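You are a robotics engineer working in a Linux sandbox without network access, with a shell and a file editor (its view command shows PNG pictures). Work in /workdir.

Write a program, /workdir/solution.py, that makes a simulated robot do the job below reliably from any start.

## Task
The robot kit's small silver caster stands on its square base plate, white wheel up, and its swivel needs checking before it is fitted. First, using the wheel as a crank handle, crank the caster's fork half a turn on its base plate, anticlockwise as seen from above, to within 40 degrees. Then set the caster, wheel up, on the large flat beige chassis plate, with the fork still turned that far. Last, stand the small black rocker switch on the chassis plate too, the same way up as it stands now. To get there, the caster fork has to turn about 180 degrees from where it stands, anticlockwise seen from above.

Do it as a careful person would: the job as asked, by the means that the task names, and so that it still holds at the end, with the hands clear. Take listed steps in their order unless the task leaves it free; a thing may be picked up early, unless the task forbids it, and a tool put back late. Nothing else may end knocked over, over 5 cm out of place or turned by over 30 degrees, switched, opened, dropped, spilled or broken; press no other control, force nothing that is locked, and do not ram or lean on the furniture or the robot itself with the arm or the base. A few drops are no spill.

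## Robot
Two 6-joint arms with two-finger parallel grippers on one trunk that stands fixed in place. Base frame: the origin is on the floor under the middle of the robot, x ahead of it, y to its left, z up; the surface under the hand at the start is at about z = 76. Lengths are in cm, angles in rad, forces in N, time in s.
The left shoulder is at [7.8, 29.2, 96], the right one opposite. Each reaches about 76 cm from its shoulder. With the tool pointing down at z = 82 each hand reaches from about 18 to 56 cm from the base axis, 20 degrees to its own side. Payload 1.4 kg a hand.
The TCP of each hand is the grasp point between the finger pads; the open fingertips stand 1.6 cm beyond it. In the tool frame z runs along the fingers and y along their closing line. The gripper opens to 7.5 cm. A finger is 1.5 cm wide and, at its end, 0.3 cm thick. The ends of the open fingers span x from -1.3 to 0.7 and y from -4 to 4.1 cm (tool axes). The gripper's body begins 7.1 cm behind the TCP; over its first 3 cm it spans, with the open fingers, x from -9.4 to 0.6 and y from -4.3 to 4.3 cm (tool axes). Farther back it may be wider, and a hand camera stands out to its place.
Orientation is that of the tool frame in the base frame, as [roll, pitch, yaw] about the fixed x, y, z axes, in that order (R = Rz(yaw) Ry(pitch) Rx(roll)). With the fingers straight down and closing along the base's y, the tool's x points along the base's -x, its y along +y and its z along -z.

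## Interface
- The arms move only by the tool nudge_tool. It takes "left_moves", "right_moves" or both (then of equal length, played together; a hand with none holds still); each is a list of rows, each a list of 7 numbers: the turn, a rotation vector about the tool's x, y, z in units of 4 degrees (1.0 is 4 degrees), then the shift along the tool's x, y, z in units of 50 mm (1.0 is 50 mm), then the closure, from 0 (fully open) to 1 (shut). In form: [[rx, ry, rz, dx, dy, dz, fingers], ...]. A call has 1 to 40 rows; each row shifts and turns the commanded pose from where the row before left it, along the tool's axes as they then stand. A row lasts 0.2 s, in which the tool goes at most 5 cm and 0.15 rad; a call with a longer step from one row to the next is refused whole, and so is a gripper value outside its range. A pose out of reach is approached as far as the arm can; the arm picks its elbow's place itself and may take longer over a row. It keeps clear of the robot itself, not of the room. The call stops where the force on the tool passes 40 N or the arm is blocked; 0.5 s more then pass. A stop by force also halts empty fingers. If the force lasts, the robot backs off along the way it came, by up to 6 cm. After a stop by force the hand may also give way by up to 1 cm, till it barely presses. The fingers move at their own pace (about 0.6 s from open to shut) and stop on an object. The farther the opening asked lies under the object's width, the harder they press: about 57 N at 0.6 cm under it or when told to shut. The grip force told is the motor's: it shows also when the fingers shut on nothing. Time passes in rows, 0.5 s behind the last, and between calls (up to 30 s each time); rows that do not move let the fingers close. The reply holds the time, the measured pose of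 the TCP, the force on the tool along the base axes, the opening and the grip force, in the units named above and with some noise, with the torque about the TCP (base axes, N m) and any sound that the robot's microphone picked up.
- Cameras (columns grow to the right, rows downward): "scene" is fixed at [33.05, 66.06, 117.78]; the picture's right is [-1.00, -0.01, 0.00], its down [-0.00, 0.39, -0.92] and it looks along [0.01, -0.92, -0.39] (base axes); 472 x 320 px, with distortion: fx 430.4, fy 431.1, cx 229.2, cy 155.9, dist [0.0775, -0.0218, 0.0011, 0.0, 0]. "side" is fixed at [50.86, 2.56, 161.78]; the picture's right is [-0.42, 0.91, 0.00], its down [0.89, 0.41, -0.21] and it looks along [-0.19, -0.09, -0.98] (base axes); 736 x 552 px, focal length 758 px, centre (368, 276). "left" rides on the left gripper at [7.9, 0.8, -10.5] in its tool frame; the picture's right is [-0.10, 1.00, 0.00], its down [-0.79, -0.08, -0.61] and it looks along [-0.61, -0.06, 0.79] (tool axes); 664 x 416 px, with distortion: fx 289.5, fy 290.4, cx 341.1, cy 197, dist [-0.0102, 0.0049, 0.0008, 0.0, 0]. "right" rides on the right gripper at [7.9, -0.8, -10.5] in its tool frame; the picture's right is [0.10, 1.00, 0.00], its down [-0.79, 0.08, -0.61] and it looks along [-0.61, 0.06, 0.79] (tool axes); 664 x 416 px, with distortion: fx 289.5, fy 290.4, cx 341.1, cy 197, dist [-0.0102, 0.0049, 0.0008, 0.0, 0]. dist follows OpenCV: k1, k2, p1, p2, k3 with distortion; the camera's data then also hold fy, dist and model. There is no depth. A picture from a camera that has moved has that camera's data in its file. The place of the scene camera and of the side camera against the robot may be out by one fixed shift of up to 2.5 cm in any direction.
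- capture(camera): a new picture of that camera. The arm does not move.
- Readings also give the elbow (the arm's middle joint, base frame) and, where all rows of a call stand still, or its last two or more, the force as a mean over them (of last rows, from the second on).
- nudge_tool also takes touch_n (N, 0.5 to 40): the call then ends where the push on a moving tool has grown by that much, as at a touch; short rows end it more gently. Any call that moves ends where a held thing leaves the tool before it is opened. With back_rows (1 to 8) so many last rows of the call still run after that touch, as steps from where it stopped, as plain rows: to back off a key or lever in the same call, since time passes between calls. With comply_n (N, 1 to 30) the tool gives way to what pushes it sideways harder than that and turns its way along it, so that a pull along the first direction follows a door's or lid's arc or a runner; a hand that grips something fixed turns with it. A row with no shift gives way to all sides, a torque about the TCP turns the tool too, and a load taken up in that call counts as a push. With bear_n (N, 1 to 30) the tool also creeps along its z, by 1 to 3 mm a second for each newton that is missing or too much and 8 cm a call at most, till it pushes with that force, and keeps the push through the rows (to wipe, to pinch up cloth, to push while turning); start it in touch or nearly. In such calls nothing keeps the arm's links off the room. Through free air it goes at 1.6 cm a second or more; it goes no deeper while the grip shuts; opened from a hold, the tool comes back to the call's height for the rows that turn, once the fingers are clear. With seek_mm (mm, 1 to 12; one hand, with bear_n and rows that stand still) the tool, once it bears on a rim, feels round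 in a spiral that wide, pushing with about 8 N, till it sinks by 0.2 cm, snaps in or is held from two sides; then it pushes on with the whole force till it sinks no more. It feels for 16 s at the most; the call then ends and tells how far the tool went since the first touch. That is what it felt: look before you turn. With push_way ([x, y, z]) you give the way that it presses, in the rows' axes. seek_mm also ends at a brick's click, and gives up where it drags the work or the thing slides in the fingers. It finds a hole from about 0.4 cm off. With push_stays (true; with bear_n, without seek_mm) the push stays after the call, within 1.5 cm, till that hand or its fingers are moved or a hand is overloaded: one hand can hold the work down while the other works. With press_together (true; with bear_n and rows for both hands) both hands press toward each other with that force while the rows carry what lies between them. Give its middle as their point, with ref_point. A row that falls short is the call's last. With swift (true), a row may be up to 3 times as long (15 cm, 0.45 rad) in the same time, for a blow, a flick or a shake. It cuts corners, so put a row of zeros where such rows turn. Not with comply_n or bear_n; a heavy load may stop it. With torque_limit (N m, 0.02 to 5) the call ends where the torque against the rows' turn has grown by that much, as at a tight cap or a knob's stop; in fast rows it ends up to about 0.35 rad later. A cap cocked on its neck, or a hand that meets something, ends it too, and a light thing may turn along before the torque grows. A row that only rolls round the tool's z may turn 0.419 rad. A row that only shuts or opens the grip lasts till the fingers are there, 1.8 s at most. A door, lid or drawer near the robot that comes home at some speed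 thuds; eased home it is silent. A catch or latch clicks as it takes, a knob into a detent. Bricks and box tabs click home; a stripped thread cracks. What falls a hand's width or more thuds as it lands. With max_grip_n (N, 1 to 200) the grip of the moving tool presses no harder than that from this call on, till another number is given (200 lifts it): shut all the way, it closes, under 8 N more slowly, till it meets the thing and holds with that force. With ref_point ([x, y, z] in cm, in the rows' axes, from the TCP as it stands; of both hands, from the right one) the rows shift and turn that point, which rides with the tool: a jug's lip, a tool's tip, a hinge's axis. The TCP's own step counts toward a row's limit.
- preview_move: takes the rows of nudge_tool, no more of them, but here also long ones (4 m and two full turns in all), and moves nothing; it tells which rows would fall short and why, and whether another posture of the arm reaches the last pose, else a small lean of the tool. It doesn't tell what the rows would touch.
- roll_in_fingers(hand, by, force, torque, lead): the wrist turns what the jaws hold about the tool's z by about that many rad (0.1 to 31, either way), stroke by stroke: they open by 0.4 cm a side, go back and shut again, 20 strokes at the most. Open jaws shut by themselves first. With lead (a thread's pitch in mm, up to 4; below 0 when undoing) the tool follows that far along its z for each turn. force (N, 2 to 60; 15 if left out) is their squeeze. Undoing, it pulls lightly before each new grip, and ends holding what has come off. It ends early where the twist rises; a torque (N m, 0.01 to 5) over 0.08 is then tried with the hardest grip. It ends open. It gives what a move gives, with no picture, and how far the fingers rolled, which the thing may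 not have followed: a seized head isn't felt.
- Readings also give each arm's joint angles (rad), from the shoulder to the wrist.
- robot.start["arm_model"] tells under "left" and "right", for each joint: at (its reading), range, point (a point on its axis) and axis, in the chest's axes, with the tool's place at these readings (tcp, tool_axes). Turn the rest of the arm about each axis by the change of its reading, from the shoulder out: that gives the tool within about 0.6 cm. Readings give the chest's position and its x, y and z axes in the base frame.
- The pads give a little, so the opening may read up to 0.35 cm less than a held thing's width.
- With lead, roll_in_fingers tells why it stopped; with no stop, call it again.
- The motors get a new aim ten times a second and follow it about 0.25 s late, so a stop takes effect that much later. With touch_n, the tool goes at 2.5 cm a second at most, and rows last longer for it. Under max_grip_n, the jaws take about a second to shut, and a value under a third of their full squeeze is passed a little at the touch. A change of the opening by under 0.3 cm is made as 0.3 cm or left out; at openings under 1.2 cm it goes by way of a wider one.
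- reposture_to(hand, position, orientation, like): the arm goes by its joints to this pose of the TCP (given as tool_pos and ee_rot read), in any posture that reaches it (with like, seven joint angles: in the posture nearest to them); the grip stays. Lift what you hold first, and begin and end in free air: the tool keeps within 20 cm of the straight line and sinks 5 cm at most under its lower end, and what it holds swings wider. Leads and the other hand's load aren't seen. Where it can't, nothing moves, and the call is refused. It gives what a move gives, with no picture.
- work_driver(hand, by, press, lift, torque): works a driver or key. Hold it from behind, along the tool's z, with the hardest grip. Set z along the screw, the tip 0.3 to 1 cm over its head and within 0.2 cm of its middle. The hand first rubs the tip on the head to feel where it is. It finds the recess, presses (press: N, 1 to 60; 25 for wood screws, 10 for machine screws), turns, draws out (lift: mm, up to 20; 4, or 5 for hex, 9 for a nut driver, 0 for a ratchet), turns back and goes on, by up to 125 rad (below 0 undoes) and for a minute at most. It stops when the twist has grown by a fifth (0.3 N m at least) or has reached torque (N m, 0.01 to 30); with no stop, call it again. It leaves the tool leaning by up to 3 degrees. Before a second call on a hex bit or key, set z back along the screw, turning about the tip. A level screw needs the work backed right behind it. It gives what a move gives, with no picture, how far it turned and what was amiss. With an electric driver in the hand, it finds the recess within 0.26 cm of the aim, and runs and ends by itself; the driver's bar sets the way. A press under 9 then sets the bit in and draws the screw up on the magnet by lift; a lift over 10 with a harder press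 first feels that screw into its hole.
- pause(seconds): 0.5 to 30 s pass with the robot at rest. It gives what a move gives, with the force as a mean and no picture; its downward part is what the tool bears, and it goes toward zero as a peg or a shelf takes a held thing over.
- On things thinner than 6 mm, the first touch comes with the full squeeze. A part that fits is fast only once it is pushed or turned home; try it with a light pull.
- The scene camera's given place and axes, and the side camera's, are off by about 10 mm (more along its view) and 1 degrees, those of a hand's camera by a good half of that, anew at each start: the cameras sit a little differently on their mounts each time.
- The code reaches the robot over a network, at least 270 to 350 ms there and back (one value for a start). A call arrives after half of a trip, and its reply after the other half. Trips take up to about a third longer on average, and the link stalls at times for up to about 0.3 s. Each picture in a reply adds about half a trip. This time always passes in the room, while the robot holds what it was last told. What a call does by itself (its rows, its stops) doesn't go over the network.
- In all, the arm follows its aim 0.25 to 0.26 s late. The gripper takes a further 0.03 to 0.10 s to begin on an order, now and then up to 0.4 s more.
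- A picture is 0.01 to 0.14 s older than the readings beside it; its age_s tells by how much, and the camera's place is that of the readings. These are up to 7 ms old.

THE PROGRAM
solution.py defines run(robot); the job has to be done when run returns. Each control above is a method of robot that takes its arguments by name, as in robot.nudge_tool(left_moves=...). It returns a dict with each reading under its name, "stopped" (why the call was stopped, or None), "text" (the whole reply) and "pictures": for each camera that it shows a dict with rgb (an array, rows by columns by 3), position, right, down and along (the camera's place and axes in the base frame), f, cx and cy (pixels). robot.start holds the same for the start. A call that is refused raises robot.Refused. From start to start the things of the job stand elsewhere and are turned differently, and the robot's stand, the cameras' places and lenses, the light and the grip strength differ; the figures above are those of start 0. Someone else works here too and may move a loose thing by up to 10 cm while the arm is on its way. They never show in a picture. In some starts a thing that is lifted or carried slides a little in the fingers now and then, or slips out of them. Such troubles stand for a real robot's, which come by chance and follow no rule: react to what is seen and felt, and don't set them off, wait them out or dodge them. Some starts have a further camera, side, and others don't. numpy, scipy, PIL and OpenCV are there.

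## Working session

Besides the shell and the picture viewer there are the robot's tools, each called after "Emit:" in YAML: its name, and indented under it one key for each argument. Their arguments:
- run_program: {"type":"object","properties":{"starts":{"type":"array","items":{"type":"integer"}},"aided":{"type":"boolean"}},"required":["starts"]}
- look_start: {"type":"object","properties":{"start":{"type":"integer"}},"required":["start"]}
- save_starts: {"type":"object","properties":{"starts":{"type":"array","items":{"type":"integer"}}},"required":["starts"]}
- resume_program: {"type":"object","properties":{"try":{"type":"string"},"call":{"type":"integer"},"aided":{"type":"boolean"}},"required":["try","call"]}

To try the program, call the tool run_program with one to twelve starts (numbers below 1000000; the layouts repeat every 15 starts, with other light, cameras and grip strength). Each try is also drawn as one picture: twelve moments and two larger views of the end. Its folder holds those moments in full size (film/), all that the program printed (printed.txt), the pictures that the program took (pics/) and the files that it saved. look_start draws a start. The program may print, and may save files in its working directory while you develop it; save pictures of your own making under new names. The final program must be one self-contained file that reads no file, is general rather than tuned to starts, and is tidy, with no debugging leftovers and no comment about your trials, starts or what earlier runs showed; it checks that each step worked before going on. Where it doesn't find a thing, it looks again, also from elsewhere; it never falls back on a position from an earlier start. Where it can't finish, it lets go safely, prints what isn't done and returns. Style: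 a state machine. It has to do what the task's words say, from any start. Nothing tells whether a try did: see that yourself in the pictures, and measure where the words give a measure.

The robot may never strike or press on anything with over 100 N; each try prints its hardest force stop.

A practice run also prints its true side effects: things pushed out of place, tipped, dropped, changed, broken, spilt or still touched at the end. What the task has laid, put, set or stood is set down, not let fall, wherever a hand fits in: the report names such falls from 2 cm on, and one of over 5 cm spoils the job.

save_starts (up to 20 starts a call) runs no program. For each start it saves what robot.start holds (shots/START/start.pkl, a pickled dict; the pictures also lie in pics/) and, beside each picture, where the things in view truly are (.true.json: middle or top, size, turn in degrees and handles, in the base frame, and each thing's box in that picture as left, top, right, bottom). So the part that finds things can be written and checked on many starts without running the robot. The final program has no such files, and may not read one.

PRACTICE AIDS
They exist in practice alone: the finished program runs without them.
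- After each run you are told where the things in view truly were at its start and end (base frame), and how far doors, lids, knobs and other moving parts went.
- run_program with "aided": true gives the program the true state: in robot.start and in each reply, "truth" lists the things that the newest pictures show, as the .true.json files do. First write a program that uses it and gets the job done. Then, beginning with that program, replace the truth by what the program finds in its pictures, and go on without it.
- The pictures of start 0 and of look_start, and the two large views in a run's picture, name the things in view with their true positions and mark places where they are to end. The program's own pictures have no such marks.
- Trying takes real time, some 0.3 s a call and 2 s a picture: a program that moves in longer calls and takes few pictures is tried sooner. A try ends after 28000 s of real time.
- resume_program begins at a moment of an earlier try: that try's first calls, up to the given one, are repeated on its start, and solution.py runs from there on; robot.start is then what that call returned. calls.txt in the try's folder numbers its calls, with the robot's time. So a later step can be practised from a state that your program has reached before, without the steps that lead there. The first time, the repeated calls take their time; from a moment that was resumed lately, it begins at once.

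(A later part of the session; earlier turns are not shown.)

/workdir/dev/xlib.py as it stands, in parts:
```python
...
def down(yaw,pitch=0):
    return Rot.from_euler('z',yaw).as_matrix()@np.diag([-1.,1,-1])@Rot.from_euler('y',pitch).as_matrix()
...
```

Emit:
run_program:
  starts: [0,3]

```text
start 0: the program ran to its end; ended at 94 s after 53 calls; force stops 0; side effects: none; picture: runs/005_start0/film.png
truly, at the start (base frame, cm): caster fork middle [41.4, 8.0, 76.7], turned to -0.0 degrees (shut 0.0, open 360.0); caster middle [41.3, 8.1, 76.1], turned -110.0 degrees; chassis plate middle [45.4, -6.9, 76.1], turned -71.0 degrees; rocker switch middle [49.5, 9.6, 76.7], turned 26.0 degrees; caster wheel middle [42.5, 7.2, 78.0], turned to 0.0 degrees (shut 0.0, open 360.0); rocker middle [49.5, 9.6, 77.5], turned to 11.0 degrees (shut 11.0, open -11.0); wire offcut middle [63.8, -8.2, 77.5], turned -104.0 degrees; wire offcut middle [65.0, -8.5, 77.5], turned -92.0 degrees; steel parts dish middle [65.0, -8.5, 78.1], turned -90.0 degrees; wire offcut middle [66.2, -8.8, 77.5], turned -80.0 degrees; test key middle [65.6, 10.6, 78.3], slid to -0.0 (shut 0.0, open 0.3); cross screwdriver middle [70.0, 4.5, 77.5], turned -4.0 degrees; sprung contact middle [65.0, 16.2, 78.9], slid to 0.0 (shut 0.0, open 0.3); soldering tile middle [66.5, -26.5, 76.3], turned -88.0 degrees; cell tester middle [67.5, 13.2, 77.6], turned -90.0 degrees
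truly, at the end (base frame, cm): caster fork middle [41.4, 8.0, 76.7], turned to -0.0 degrees (shut 0.0, open 360.0); caster middle [41.3, 8.1, 76.1], turned -110.0 degrees; chassis plate middle [45.4, -6.9, 76.1], turned -71.0 degrees; rocker switch middle [49.5, 9.6, 76.7], turned 26.0 degrees; rocker middle [49.5, 9.6, 77.5], turned to 11.0 degrees (shut 11.0, open -11.0); sprung contact middle [65.0, 16.2, 78.9], slid to 0.0 (shut 0.0, open 0.3); test key middle [65.6, 10.6, 78.3], slid to -0.0 (shut 0.0, open 0.3); caster wheel middle [42.5, 7.2, 78.0], turned to 0.0 degrees (shut 0.0, open 360.0); battery clip middle [64.0, 31.2, 76.3], turned -95.0 degrees; cell tester middle [67.5, 13.2, 77.6], turned -90.0 degrees; ribbon end middle [67.7, 27.2, 76.3], turned to -0.0 degrees (shut 0.0, open 75.0); ribbon end middle [67.8, 28.7, 76.3], turned to -0.0 degrees (shut 0.0, open 75.0); ribbon span middle [70.6, 27.8, 76.4], turned to -0.8 degrees (shut 0.0, open 75.0); ribbon span middle [70.6, 29.1, 76.4], turned to -0.7 degrees (shut 0.0, open 75.0); jumper ribbon middle [72.4, 27.9, 76.5], turned -90.0 degrees; jumper ribbon middle [72.4, 29.4, 76.5], turned -90.0 degrees
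truly, parts that move: caster fork turns from 0 (shut) to 360 (open) degrees: -0 at the start, -0 to -0 on the way, -0 at the end; caster wheel turns from 0 (shut) to 360 (open) degrees: 0 at the start, 0 to 0 on the way, 0 at the end; rocker turns from 11 (shut) to -11 (open) degrees: 11 at the start, 11 to 11 on the way, 11 at the end; test key slides from 0 (shut) to 3 (open) mm: -0 at the start, -0 to -0 on the way, -0 at the end; sprung contact slides from 0 (shut) to 3 (open) mm: 0 at the start, 0 to 0 on the way, 0 at the end; ribbon end turns from 0 (shut) to 75 (open) degrees: -0 at the start, -0 to -0 on the way, -0 at the end; ribbon end turns from 0 (shut) to 75 (open) degrees: -0 at the start, -0 to -0 on the way, -0 at the end; ribbon span turns from 0 (shut) to 75 (open) degrees: -0.8 at the start, -0.8 to -0.8 on the way, -0.8 at the end
] [-0.8, 0.1, -2.6]  49.2
go [54. 20. 84.] -> p [53.06 20.03 84.81] tiltvec [ 0.97 -0.2 ] yaw 0.2 F [1.1, -0.7, -1.6] T [0.01, 0.06, 0.03] gap 1.52 0.1 stop None t 51.1 q6 0.194
go [54. 20. 80.] -> p [53.2  20.   81.25] tiltvec [ 1.61 -0.31] yaw 0.2 F [-7.9, 0.6, 0.6] T [0.04, 0.07, 0.06] gap 1.52 0.0 stop None t 53.0 q6 0.194
step cmdz 79.60 [53.44, 19.92, 80.93] [-1.9, 0.5, 2.0]  54.5
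step cmdz 79.20 [53.5, 19.9, 80.63] [-1.5, -0.4, 1.3]  56.0
step cmdz 78.80 [53.52, 19.91, 80.2] [-0.3, 0.1, 1.4]  57.5
step cmdz 78.40 [53.54, 19.91, 79.82] [-0.5, 0.1, 0.9]  59.0
step cmdz 78.00 [53.59, 19.92, 79.45] [-0.2, -0.1, 1.6]  60.6
step cmdz 77.60 [53.58, 19.91, 79.0] [-0.5, 0.2, 1.3]  62.1
step cmdz 77.20 [53.68, 19.9, 78.69] [-0.5, 0.2, 0.6]  63.7
step cmdz 76.80 [53.66, 19.87, 78.32] [0.7, -0.3, 1.1]  65.2
step cmdz 76.40 [53.66, 19.91, 77.89] [-0.7, -0.6, 0.8]  66.8
step cmdz 76.00 [53.66, 19.9, 77.63] [1.6, -0.7, 4.0]  68.2
step cmdz 75.60 [53.65, 19.88, 77.62] [1.9, -1.2, 4.5]  69.7
go [54. 20. 82.] -> p [52.94 20.04 81.56] tiltvec [-0.06  0.03] yaw 0.2 F [5.9, -2.0, -1.4] T [0.01, -0.03, 0.0] gap 1.52 0.0 stop None t 72.1 q6 0.194
go [54. 20. 80.] -> p [53.25 19.97 80.38] tiltvec [ 1.09 -0.2 ] yaw 0.2 F [5.7, -0.4, -1.0] T [0.0, 0.03, 0.02] gap 1.52 0.0 stop None t 73.6 q6 0.194
bear cmdz 80.00 [53.51, 19.94, 78.83] [0.2, 0.2, 0.4]  76.0
bear cmdz 80.00 [53.66, 19.89, 77.59] [0.0, -0.7, 5.0]  78.5
bear cmdz 80.00 [53.65, 19.89, 77.58] [2.3, 0.0, 5.9]  81.0
2]
right_mean force: [0.02, 0.0, 0.02]
right_wrist_torque: [-0.04, -0.04, 0.01]
right_finger_gap: 7.5
right_gripper_force: 0.1
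right_joint angles: [0.089, 0.152, 0.0, 1.667, 1.325, 1.585, 0.091]
right_elbow: [12.01, -29.5, 122.11]
left joints allow a turn about the tool's z of: [2.269, -1.92]
chest position: [-0.0, -0.0, 95.99]
chest axes: [[1.0, 0.0, 0.0001], [0.0, 1.0, 0.0], [-0.0001, 0.0, 1.0]]
still cmdz 80.00 [53.65, 19.89, 77.58] [1.1, -1.4, 6.2]  82.5
up4 cmdz 80.00 [52.86, 19.95, 78.61] [-7.8, 1.8, -0.5]  84.2
down1 cmdz 80.00 [53.27, 19.95, 78.45] [-1.0, 0.2, -0.4]  85.3
touch cmdz 80.00 [53.32, 19.94, 78.16] [-1.6, 0.2, -0.3] stopped in row 4 (left hand): the force  87.0
touch cmdz 80.00 [53.24, 19.98, 78.06] [-2.0, 0.7, -0.8] stopped in row 2 (left hand): the force  88.3
touch cmdz 80.00 [53.32, 19.97, 77.99] [-3.8, 0.3, 0.9] stopped in row 3 (left hand): the force  89.8
still cmdz 80.00 [53.33, 19.97, 77.99] [-2.6, -0.4, 0.1]  91.3
up6 cmdz 80.00 [52.84, 20.11, 82.55] [6.2, -1.9, -1.8]  93.5

start 3: the program ran to its end; ended at 89 s after 53 calls; force stops 0; side effects: none; picture: runs/005_start3/film.png
truly, at the start (base frame, cm): caster fork middle [50.5, -9.0, 76.7], turned to -0.0 degrees (shut 0.0, open 360.0); caster middle [50.4, -8.9, 76.1], turned -125.0 degrees; chassis plate middle [47.0, -19.6, 76.1], turned -1.0 degrees; rocker switch middle [52.6, -3.2, 76.7], turned 15.0 degrees; rocker middle [52.6, -3.2, 77.5], turned to 11.0 degrees (shut 11.0, open -11.0); caster wheel middle [51.3, -10.1, 78.0], turned to 0.0 degrees (shut 0.0, open 360.0); sprung contact middle [70.0, 11.2, 78.9], slid to 0.0 (shut 0.0, open 0.3); test key middle [70.6, 5.6, 78.3], slid to -0.0 (shut 0.0, open 0.3); cell tester middle [72.5, 8.2, 77.6], turned -90.0 degrees; wire offcut middle [68.8, -13.2, 77.5], turned -104.0 degrees; pliers middle [51.8, -56.7,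 76.8], turned -20.0 degrees; cross screwdriver middle [75.0, -0.5, 77.5], turned -4.0 degrees; wire offcut middle [70.0, -13.5, 77.5], turned -92.0 degrees; steel parts dish middle [70.0, -13.5, 78.1], turned -90.0 degrees
truly, at the end (base frame, cm): caster fork middle [50.5, -9.0, 76.7], turned to -0.0 degrees (shut 0.0, open 360.0); caster middle [50.4, -8.9, 76.1], turned -125.0 degrees; chassis plate middle [47.0, -19.6, 76.1], turned -1.0 degrees; rocker switch middle [52.6, -3.2, 76.7], turned 15.0 degrees; battery clip middle [69.0, 26.2, 76.3], turned -95.0 degrees; sprung contact middle [70.0, 11.2, 78.9], slid to 0.0 (shut 0.0, open 0.3); battery lead middle [68.6, 29.8, 76.2]; ribbon end middle [72.7, 22.2, 76.3], turned to -0.0 degrees (shut 0.0, open 75.0); ribbon end middle [72.8, 23.7, 76.3], turned to -0.0 degrees (shut 0.0, open 75.0); test key middle [70.6, 5.6, 78.3], slid to -0.0 (shut 0.0, open 0.3); barrel plug middle [71.4, 32.5, 76.4], turned -89.0 degrees; cell tester middle [72.5, 8.2, 77.6], turned -90.0 degrees; ribbon span middle [75.6, 22.8, 76.4], turned to -0.8 degrees (shut 0.0, open 75.0); ribbon span middle [75.6, 24.2, 76.4], turned to -0.7 degrees (shut 0.0, open 75.0); rocker middle [52.6, -3.2, 77.5], turned to 11.0 degrees (shut 11.0, open -11.0); servo plug middle [73.8, 30.8, 76.1], turned -80.0 degrees
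truly, parts that move: caster fork turns from 0 (shut) to 360 (open) degrees: -0 at the start, -0 to -0 on the way, -0 at the end; rocker turns from 11 (shut) to -11 (open) degrees: 11 at the start, 11 to 11 on the way, 11 at the end; caster wheel turns from 0 (shut) to 360 (open) degrees: 0 at the start, 0 to 0 on the way, 0 at the end; sprung contact slides from 0 (shut) to 3 (open) mm: 0 at the start, 0 to 0 on the way, 0 at the end; test key slides from 0 (shut) to 3 (open) mm: -0 at the start, -0 to -0 on the way, -0 at the end; ribbon end turns from 0 (shut) to 75 (open) degrees: -0 at the start, -0 to -0 on the way, -0 at the end; ribbon end turns from 0 (shut) to 75 (open) degrees: -0 at the start, -0 to -0 on the way, -0 at the end; ribbon span turns from 0 (shut) to 75 (open) degrees: -0.8 at the start, -0.8 to -0.8 on the way, -0.8 at the end
-0.6, 1.0, -2.1]  47.0
go [54. 20. 84.] -> p [53.4  19.97 85.19] tiltvec [ 2.18 -0.37] yaw 0.1 F [-1.3, -0.7, 1.6] T [0.0, 0.0, 0.05] gap 1.51 0.0 stop None t 48.8 q6 0.194
go [54. 20. 80.] -> p [53.07 20.01 80.46] tiltvec [ 0.92 -0.2 ] yaw 0.1 F [1.1, -1.0, -0.3] T [-0.03, 0.01, 0.02] gap 1.51 0.0 stop None t 50.3 q6 0.194
step cmdz 79.60 [53.2, 19.96, 80.44] [1.8, -0.5, 1.3]  51.8
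step cmdz 79.20 [53.18, 19.98, 79.9] [3.3, -0.7, -0.8]  53.1
step cmdz 78.80 [53.09, 19.99, 79.44] [3.7, -1.2, 0.1]  54.7
step cmdz 78.40 [53.16, 20.01, 79.19] [3.1, -0.5, 0.4]  56.1
step cmdz 78.00 [53.24, 19.98, 79.0] [0.6, -0.9, 0.7]  57.6
step cmdz 77.60 [53.34, 19.99, 78.73] [0.4, -0.6, 0.4]  59.0
step cmdz 77.20 [53.42, 19.98, 78.55] [-0.2, -0.1, 0.8]  60.5
step cmdz 76.80 [53.35, 19.99, 78.07] [-6.7, 0.6, -0.2]  62.0
step cmdz 76.40 [53.45, 19.99, 77.76] [-4.3, 1.1, 1.4]  63.4
step cmdz 76.00 [53.4, 19.99, 77.65] [-4.0, 0.4, 3.4]  64.9
step cmdz 75.60 [53.4, 20.0, 77.63] [-1.3, 0.1, 3.6]  66.3
go [54. 20. 82.] -> p [52.83 20.11 81.68] tiltvec [ 0.23 -0.03] yaw 0.1 F [2.5, -0.4, -1.9] T [0.02, -0.02, 0.02] gap 1.51 0.1 stop None t 68.6 q6 0.194
go [54. 20. 80.] -> p [53.15 20.06 80.49] tiltvec [ 0.97 -0.2 ] yaw 0.2 F [9.8, -2.6, -0.6] T [0.01, 0.08, 0.06] gap 1.51 0.2 stop None t 69.9 q6 0.192
bear cmdz 80.00 [53.55, 19.99, 79.01] [-1.3, -0.2, 1.8]  72.3
bear cmdz 80.00 [53.63, 19.94, 77.64] [1.8, -0.1, 4.3]  74.8
bear cmdz 80.00 [53.63, 19.94, 77.61] [3.4, -1.3, 6.6]  77.2
_mean force: [0.08, 0.24, -0.1]
right_wrist_torque: [0.01, 0.0, 0.02]
right_finger_gap: 7.5
right_gripper_force: 0.0
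right_joint angles: [-0.466, 0.197, 0.0, 1.408, 1.524, 1.569, -0.463]
right_elbow: [12.39, -33.2, 121.88]
left joints allow a turn about the tool's z of: [2.269, -1.92]
chest position: [-0.01, -0.01, 96.0]
chest axes: [[1.0, 0.0, 0.0001], [0.0, 1.0, 0.0001], [-0.0001, -0.0001, 1.0]]
still cmdz 80.00 [53.63, 19.94, 77.61] [2.6, -1.2, 6.3]  78.6
up4 cmdz 80.00 [52.87, 20.11, 78.76] [1.8, -0.9, -1.2]  80.3
down1 cmdz 80.00 [52.98, 20.11, 78.16] [3.8, -1.3, 0.0]  81.3
touch cmdz 80.00 [53.04, 20.09, 78.31] [-6.1, 1.0, 0.9] stopped in row 2 (left hand): the force  82.6
touch cmdz 80.00 [53.1, 20.04, 78.18] [-2.8, 0.6, -0.8] stopped in row 2 (left hand): the force  83.8
touch cmdz 80.00 [53.21, 19.99, 78.13] [2.5, -0.1, 1.0] stopped in row 3 (left hand): the force  85.3
still cmdz 80.00 [53.21, 20.05, 78.23] [-2.0, -0.1, -0.3]  86.8
up6 cmdz 80.00 [53.17, 20.07, 83.93] [7.1, -2.7, -1.0]  88.9
```

```bash
cd /workdir; for s in 0 3; do grep -E '^(go|step|bear|still|up|down|touch)' runs/005_start$s/printed.txt | head -26 | cut -c1-130; done
```

```text
go [40. 22. 84.] -> p [39.75 22.06 84.22] tiltvec [0.   0.44] yaw -0.1 F [-5.8, -0.2, 0.3] T [0.04, 0.05, 0.08] gap 1.52 0.1 stop 
go [40. 22. 80.] -> p [40.23 21.96 80.48] tiltvec [0.69 0.21] yaw 0.0 F [-0.5, 0.1, 2.9] T [0.07, 0.06, -0.02] gap 1.52 0.0 stop N
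step cmdz 79.60 [40.31, 21.96, 80.02] [-0.3, -0.2, 1.9]  7.4
step cmdz 79.20 [40.32, 21.94, 79.62] [-0.2, -0.7, 1.5]  8.9
step cmdz 78.80 [40.3, 21.98, 79.29] [-0.3, 0.4, 1.5]  10.4
step cmdz 78.40 [40.22, 22.0, 78.8] [0.4, -0.9, 1.6]  11.9
step cmdz 78.00 [40.12, 22.0, 78.36] [-1.7, -0.6, 1.7]  13.4
step cmdz 77.60 [40.24, 21.98, 78.12] [-0.4, -0.9, 1.7]  14.9
step cmdz 77.20 [40.28, 21.96, 77.64] [0.0, -0.6, 1.9]  16.5
step cmdz 76.80 [40.27, 21.98, 77.57] [-0.7, -0.1, 4.6]  18.0
step cmdz 76.40 [40.27, 21.98, 77.56] [-0.6, 0.1, 6.2]  19.5
step cmdz 76.00 [40.28, 21.99, 77.55] [-1.0, 0.1, 7.5]  21.1
step cmdz 75.60 [40.27, 21.96, 77.53] [-2.4, 0.0, 9.2]  22.6
go [40. 22. 82.] -> p [39.61 22.07 81.38] tiltvec [-0.92  0.49] yaw -0.1 F [1.0, -0.9, -1.8] T [0.05, -0.03, -0.01] gap 1.52 0.0 s
go [40. 22. 80.] -> p [40.3  21.99 80.57] tiltvec [0.92 0.09] yaw -0.0 F [0.6, -1.1, 2.1] T [0.03, 0.02, 0.0] gap 1.52 0.0 stop No
bear cmdz 80.00 [40.25, 21.96, 78.06] [-1.0, -0.2, 1.8]  28.9
bear cmdz 80.00 [40.27, 21.94, 77.55] [-1.3, 0.2, 6.4]  31.4
bear cmdz 80.00 [40.28, 21.97, 77.55] [-1.1, -0.2, 7.2]  34.0
still cmdz 80.00 [40.28, 21.97, 77.55] [-1.0, 0.3, 6.8]  35.5
up4 cmdz 80.00 [39.66, 22.11, 79.6] [-0.6, -0.8, -1.7]  37.2
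down1 cmdz 80.00 [40.16, 21.99, 79.48] [2.7, -0.6, -0.1]  38.4
touch cmdz 80.00 [40.11, 21.95, 77.58] [-1.1, 1.3, 2.2] stopped in row 12 (left hand): the force 41.8
touch cmdz 80.00 [39.91, 22.02, 77.6] [1.3, -0.5, 1.3] stopped in row 5 (left hand): the force  43.8
touch cmdz 80.00 [39.82, 22.04, 77.64] [0.2, 0.1, 0.2] stopped in row 5 (left hand): the force  45.6
still cmdz 80.00 [39.82, 22.05, 77.63] [-1.3, 0.4, 1.1]  47.1
up6 cmdz 80.00 [39.6, 22.13, 83.0] [-0.8, 0.1, -2.6]  49.2
go [40. 22. 84.] -> p [40.18 21.8  84.47] tiltvec [ 0.69 -0.2 ] yaw 0.1 F [-2.1, 0.4, 1.8] T [0.03, 0.07, 0.04] gap 1.51 0.0 stop 
go [40. 22. 80.] -> p [40.21 21.82 80.46] tiltvec [ 0.69 -0.09] yaw 0.1 F [2.1, -0.4, 2.2] T [0.05, 0.04, 0.03] gap 1.51 0.0 stop 
step cmdz 79.60 [40.2, 21.82, 80.01] [-1.0, 0.1, 1.4]  7.0
step cmdz 79.20 [40.17, 21.86, 79.62] [-1.9, 0.0, 1.7]  8.5
step cmdz 78.80 [40.3, 21.82, 79.34] [-0.3, 0.0, 1.8]  9.9
step cmdz 78.40 [40.34, 21.9, 78.85] [-0.5, -1.1, 0.7]  11.3
step cmdz 78.00 [40.36, 21.89, 78.51] [0.1, -0.1, 1.4]  12.8
step cmdz 77.60 [40.3, 21.91, 78.08] [-0.9, 0.1, 0.5]  14.2
step cmdz 77.20 [40.33, 21.86, 77.8] [-0.1, 0.2, 1.8]  15.6
step cmdz 76.80 [40.31, 21.86, 77.59] [-0.6, -0.3, 4.6]  17.0
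step cmdz 76.40 [40.31, 21.88, 77.57] [0.7, 0.1, 5.4]  18.4
step cmdz 76.00 [40.31, 21.88, 77.55] [-1.9, 0.1, 8.6]  19.8
step cmdz 75.60 [40.32, 21.87, 77.52] [-0.8, 0.7, 10.3]  21.3
go [40. 22. 82.] -> p [39.54 22.04 81.41] tiltvec [-0.97  0.21] yaw -0.0 F [1.5, -0.1, -2.8] T [0.0, -0.04, 0.01] gap 1.51 0.0 sto
go [40. 22. 80.] -> p [40.32 21.88 80.61] tiltvec [ 0.86 -0.21] yaw 0.0 F [0.4, -0.6, 1.2] T [0.05, 0.05, 0.02] gap 1.51 0.1 stop 
bear cmdz 80.00 [40.16, 21.91, 78.09] [-0.1, 0.3, 1.3]  27.3
bear cmdz 80.00 [40.22, 21.88, 77.54] [-0.4, -0.4, 6.5]  29.7
bear cmdz 80.00 [40.22, 21.88, 77.53] [-1.2, 0.8, 6.7]  32.1
still cmdz 80.00 [40.22, 21.88, 77.53] [-0.2, 0.7, 8.2]  33.6
up4 cmdz 80.00 [39.57, 22.03, 79.65] [-3.6, 0.7, -0.4]  35.2
down1 cmdz 80.00 [40.11, 21.98, 79.51] [-0.9, -0.3, 2.2]  36.3
touch cmdz 80.00 [40.07, 21.93, 77.63] [-1.0, -0.1, -0.1] stopped in row 12 (left hand): the force 39.7
touch cmdz 80.00 [40.11, 21.93, 77.64] [-0.3, 1.0, 0.8] stopped in row 5 (left hand): the force  41.5
touch cmdz 80.00 [40.1, 21.93, 77.67] [0.2, -0.5, 0.7] stopped in row 5 (left hand): the force  43.4
still cmdz 80.00 [40.15, 21.92, 77.68] [1.0, -0.9, 0.2]  44.9
up6 cmdz 80.00 [39.82, 22.0, 83.07] [-0.6, 1.0, -2.1]  47.0
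```

```bash
cd /workdir
cat > dev/rect.py <<'E'
import pickle,json,glob,cv2,numpy as np
def proj(p,P):
    d=P-p['position']; z=d@p['along']; x=d@p['right']/z; y=d@p['down']/z
    if 'dist' in p:
        k1,k2,p1,p2,k3=p['dist']; r2=x*x+y*y; k=1+k1*r2+k2*r2*r2
        x,y=x*k+2*p1*x*y+p2*(r2+2*x*x),y*k+p1*(r2+2*y*y)+2*p2*x*y
    return np.stack([p['cx']+p['f']*x,p['cy']+p.get('fy',p['f'])*y],-1)
ims=[]
for s in (2,4,5,17):
    d=pickle.load(open(f'shots/{s}/start.pkl','rb')); p=d['pictures']['side']
    t=[t for t in json.load(open(f'shots/{s}/pics/000_side.true.json'))['things'] if t['name']=='chassis plate'][0]
    a=np.radians(t['yaw']); u,v=np.meshgrid(np.arange(-13,13,1/35),np.arange(10,-10,-1/35))
    P=np.stack([t['centre'][0]+u*np.cos(a)-v*np.sin(a),t['centre'][1]+u*np.sin(a)+v*np.cos(a),u*0+76.3],-1)
    q=proj(p,P).astype(np.float32); ims.append(cv2.remap(p['rgb'][:,:,::-1].copy(),q[...,0],q[...,1],cv2.INTER_CUBIC))
cv2.imwrite('v/a.png',np.vstack([np.hstack(ims[:2]),np.hstack(ims[2:])]))
E
python3 dev/rect.py
```

```text
(no output)
```

View /workdir/v/a.png

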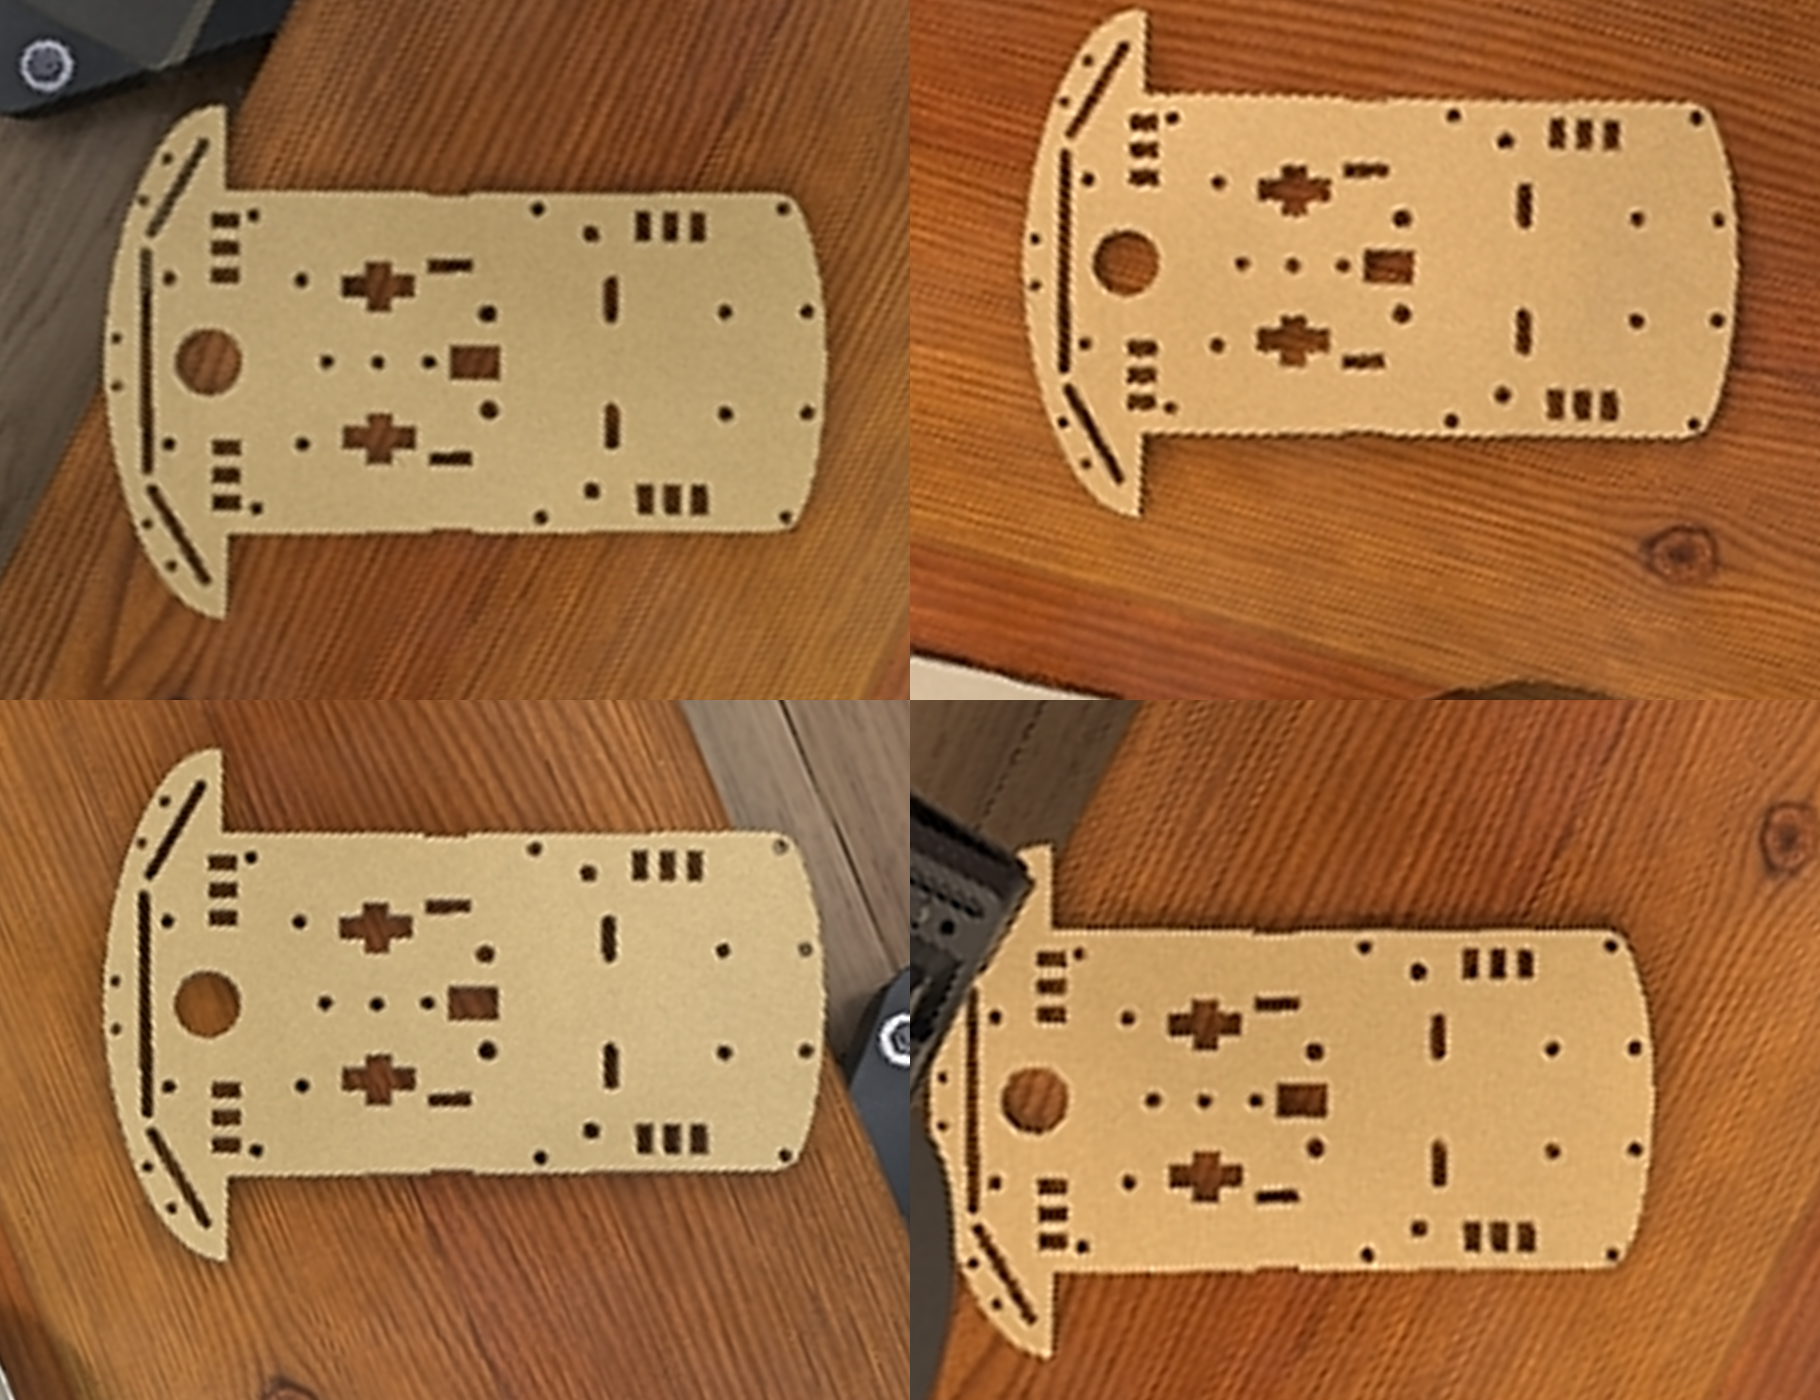

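```bash
cd /workdir; cat > dev/motion0.py <<'E'
import numpy as np, cv2, pickle
from scipy.spatial.transform import Rotation
np.set_printoptions(precision=2,suppress=True,linewidth=200)
BENCH_Z = 76.0
ARM_BASE = {"left": np.array([6.0, 30.0]), "right": np.array([6.0, -30.0])}
def wrap(a, period=2*np.pi): return (a + period/2) % period - period/2
def tool_axes(yaw, lean):
    return Rotation.from_euler("ZY", [yaw, np.pi - lean]).as_matrix()
def posture(side, pos, yaw, lean):
    axes = tool_axes(yaw, lean)
    wrist = pos - axes @ (4.4, 0, 16.6)
    out = np.append(wrist[:2] - ARM_BASE[side], 0); out /= np.linalg.norm(out)
    across = np.cross((0, 0, 1), out)
    link = axes[:, 2] - across * (across @ axes[:, 2])
    joint = wrist - 7.4 * link / np.linalg.norm(link)
    shoulder = np.append(ARM_BASE[side], 96.0) + 2.0 * out
    return np.linalg.norm(joint - shoulder), np.arctan2(-across @ axes[:, 0], across @ axes[:, 1])
class Arm:
    def __init__(s, robot, side):
        s.robot, s.side, s.read = robot, side, robot.start
        s.aim_pos, s.aim_axes = s.pos, s.axes
        s.closure = 0.; s.yaw=0.; s.lean=0.
    @property
    def pos(s): return np.array(s.read[s.side+"_tool_pos"], float)
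    @property
    def axes(s): return Rotation.from_euler("xyz", s.read[s.side+"_ee_rot"]).as_matrix()
    @property
    def gap(s): return s.read[s.side+"_finger_gap"]
    @property
    def fz(s): return s.read.get(s.side+"_mean force", s.read[s.side+"_wrist_force"])[2]
    def follow(s, path, rest=0, **opt):
        rows=[]; p,R=s.aim_pos,s.aim_axes
        for q,Q in path:
            rows.append([*map(float,np.degrees(Rotation.from_matrix(R.T@Q).as_rotvec())/4),*map(float,R.T@(q-p)/5),s.closure]); p,R=q,Q
        rows+=[[0]*6+[s.closure]]*rest
        for i in range(0,len(rows),40):
            s.read=s.robot.nudge_tool(**{s.side+"_moves":rows[i:i+40]},**opt)
            if s.read['stopped']: print('STOP',s.read['stopped'])
        s.aim_pos,s.aim_axes=p,R
    def move(s,pos,yaw=None,lean=None,step=3.,rest=0):
        yaw=s.yaw if yaw is None else yaw; lean=s.lean if lean is None else lean; pos=np.array(pos,float)
        n=int(max(np.linalg.norm(pos-s.aim_pos)/step,np.hypot(yaw-s.yaw,lean-s.lean)/.11))+1
        path=[]
        for t in np.arange(1,n+1)/n:
            p=s.aim_pos+t*(pos-s.aim_pos); y=s.yaw+t*(yaw-s.yaw); l=s.lean+t*(lean-s.lean)
            path.append((p,tool_axes(y,l)))
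        s.yaw,s.lean=yaw,lean
        s.follow(path,rest)
    def settle(s,pos,tol=.15,tries=5):
        errs=[]
        for i in range(tries):
            e=np.array(pos)-s.pos; errs.append(e)
            if np.abs(e).max()<tol: break
            s.move(s.aim_pos+.8*e,step=1.)
        return errs
    def fingers(s,gap,**opt):
        s.closure=float(1-gap/7.5); s.follow([],1,**opt)
LOG=[]; TR={}
def truth(r):
    for t in r.get('truth',[]): TR[t['name']]=t
def cap(arm,tag):
    r=arm.robot.capture(camera=arm.side); truth(r)
    LOG.append(dict(tag=tag,cam=arm.side,pic=r['pictures'][arm.side],read={k:v for k,v in arm.read.items() if k not in('pictures','truth','text')},truth={k:TR[k] for k in ('caster','caster fork','caster wheel','chassis plate','rocker switch','rocker') if k in TR}))
def best_lean(side,pos,yaw,lmax=45,smax=50.):
    for l in np.radians(np.arange(0,lmax+1,5)):
        st,ro=posture(side,np.array(pos,float),yaw,l)
        if st<smax and abs(ro)<1.85: return l
E
cat > dev/e4.py <<'E'
def run(robot):
    truth(robot.start); out=open('out.txt','w')
    rng=np.random.default_rng(int(abs(robot.start['left_tool_pos'][0])*1000))
    A={s:Arm(robot,s) for s in('left','right')}
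    sg={'left':1,'right':-1}
    for s,a in A.items(): a.move([32,sg[s]*40,96],0,0)
    for s,a in A.items():
        a.move([36,sg[s]*12,94],0,0); cap(a,'survey open')
        a.fingers(0.3); a.move([36,-sg[s]*3,94]); cap(a,'survey shut')
        a.fingers(4.5)
        for name,z in(('caster wheel',82.7),('rocker switch',81.),('chassis plate',82.)):
            t=TR[name]; p=np.array([*t['centre'][:2],z])
            y0=np.arctan2(t['axis'][0],-t['axis'][1]) if name=='caster wheel' else np.radians(t['yaw'])
            opts=[(wrap(y0+k*np.pi/2+rng.normal()*.15),k) for k in range(4)]
            opts=[(y,best_lean(s,p,y,40)) for y,k in opts]; opts=[o for o in opts if o[1] is not None]
            for y,l in opts[:2 if name!='chassis plate' else 1]:
                a.move([*a.aim_pos[:2],max(86,a.aim_pos[2])]); a.move(p+[0,0,86-z],y,l); a.move(p)
                errs=a.settle(p)
                print(name,s,'lean',np.degrees(l),'post',np.round(posture(s,p,y,l),2),'q',a.read[s+'_joint angles'],'errs',*errs,file=out)
                cap(a,name)
                if name=='chassis plate':
                    a.fingers(.3)
                    for i in range(16):
                        a.move(a.aim_pos-[0,0,.8],step=.4,rest=3)
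                        if a.fz>5 and a.pos[2]<79: break
                    print('  touch plate',s,'lean',np.degrees(l),a.pos,a.aim_pos,a.fz,file=out); cap(a,'touch')
        a.move([*a.aim_pos[:2],87]); a.move([32,sg[s]*40,96],0,0)
    pickle.dump(LOG,open('log.pkl','wb')); out.close()
E
cat dev/motion0.py dev/e4.py > solution.py
python3 - <<'E'
import sys; sys.path.insert(0,'/workdir/dev')
from motion0 import *
import xlib
print(np.abs(tool_axes(.7,.3)-xlib.down(.7,-.3)).max())
log=pickle.load(open('/workdir/runs/003_start0/log.pkl','rb'))
for l,(y,le) in zip(log,[(0,0),(0,0),(-1,0),(.8,0),(0,.6)]):
    print(posture('left',np.array(l['read']['left_tool_pos']),y,le),l['read']['left_joint angles'])
E
```

```text
1.1102230246251565e-16
(np.float64(46.9140378935546), np.float64(0.4968037706213938)) [0.497, 0.744, 0.0, 1.11, 1.283, 1.573, 0.492]
(np.float64(45.07315868571787), np.float64(0.5053962335027445)) [0.506, 0.81, 0.0, 1.278, 1.042, 1.571, 0.508]
(np.float64(44.40047814629728), np.float64(-0.400445224116843)) [0.597, 0.852, 0.0, 1.293, 1.007, 1.567, -0.391]
(np.float64(41.41067184748822), np.float64(1.2619807468935573)) [0.463, 0.754, 0.0, 1.484, 0.927, 1.571, 1.246]
(np.float64(33.891075719301305), np.float64(0.5152541230692013)) [0.602, 0.494, 0.0, 1.955, 0.178, 1.901, 0.531]
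```

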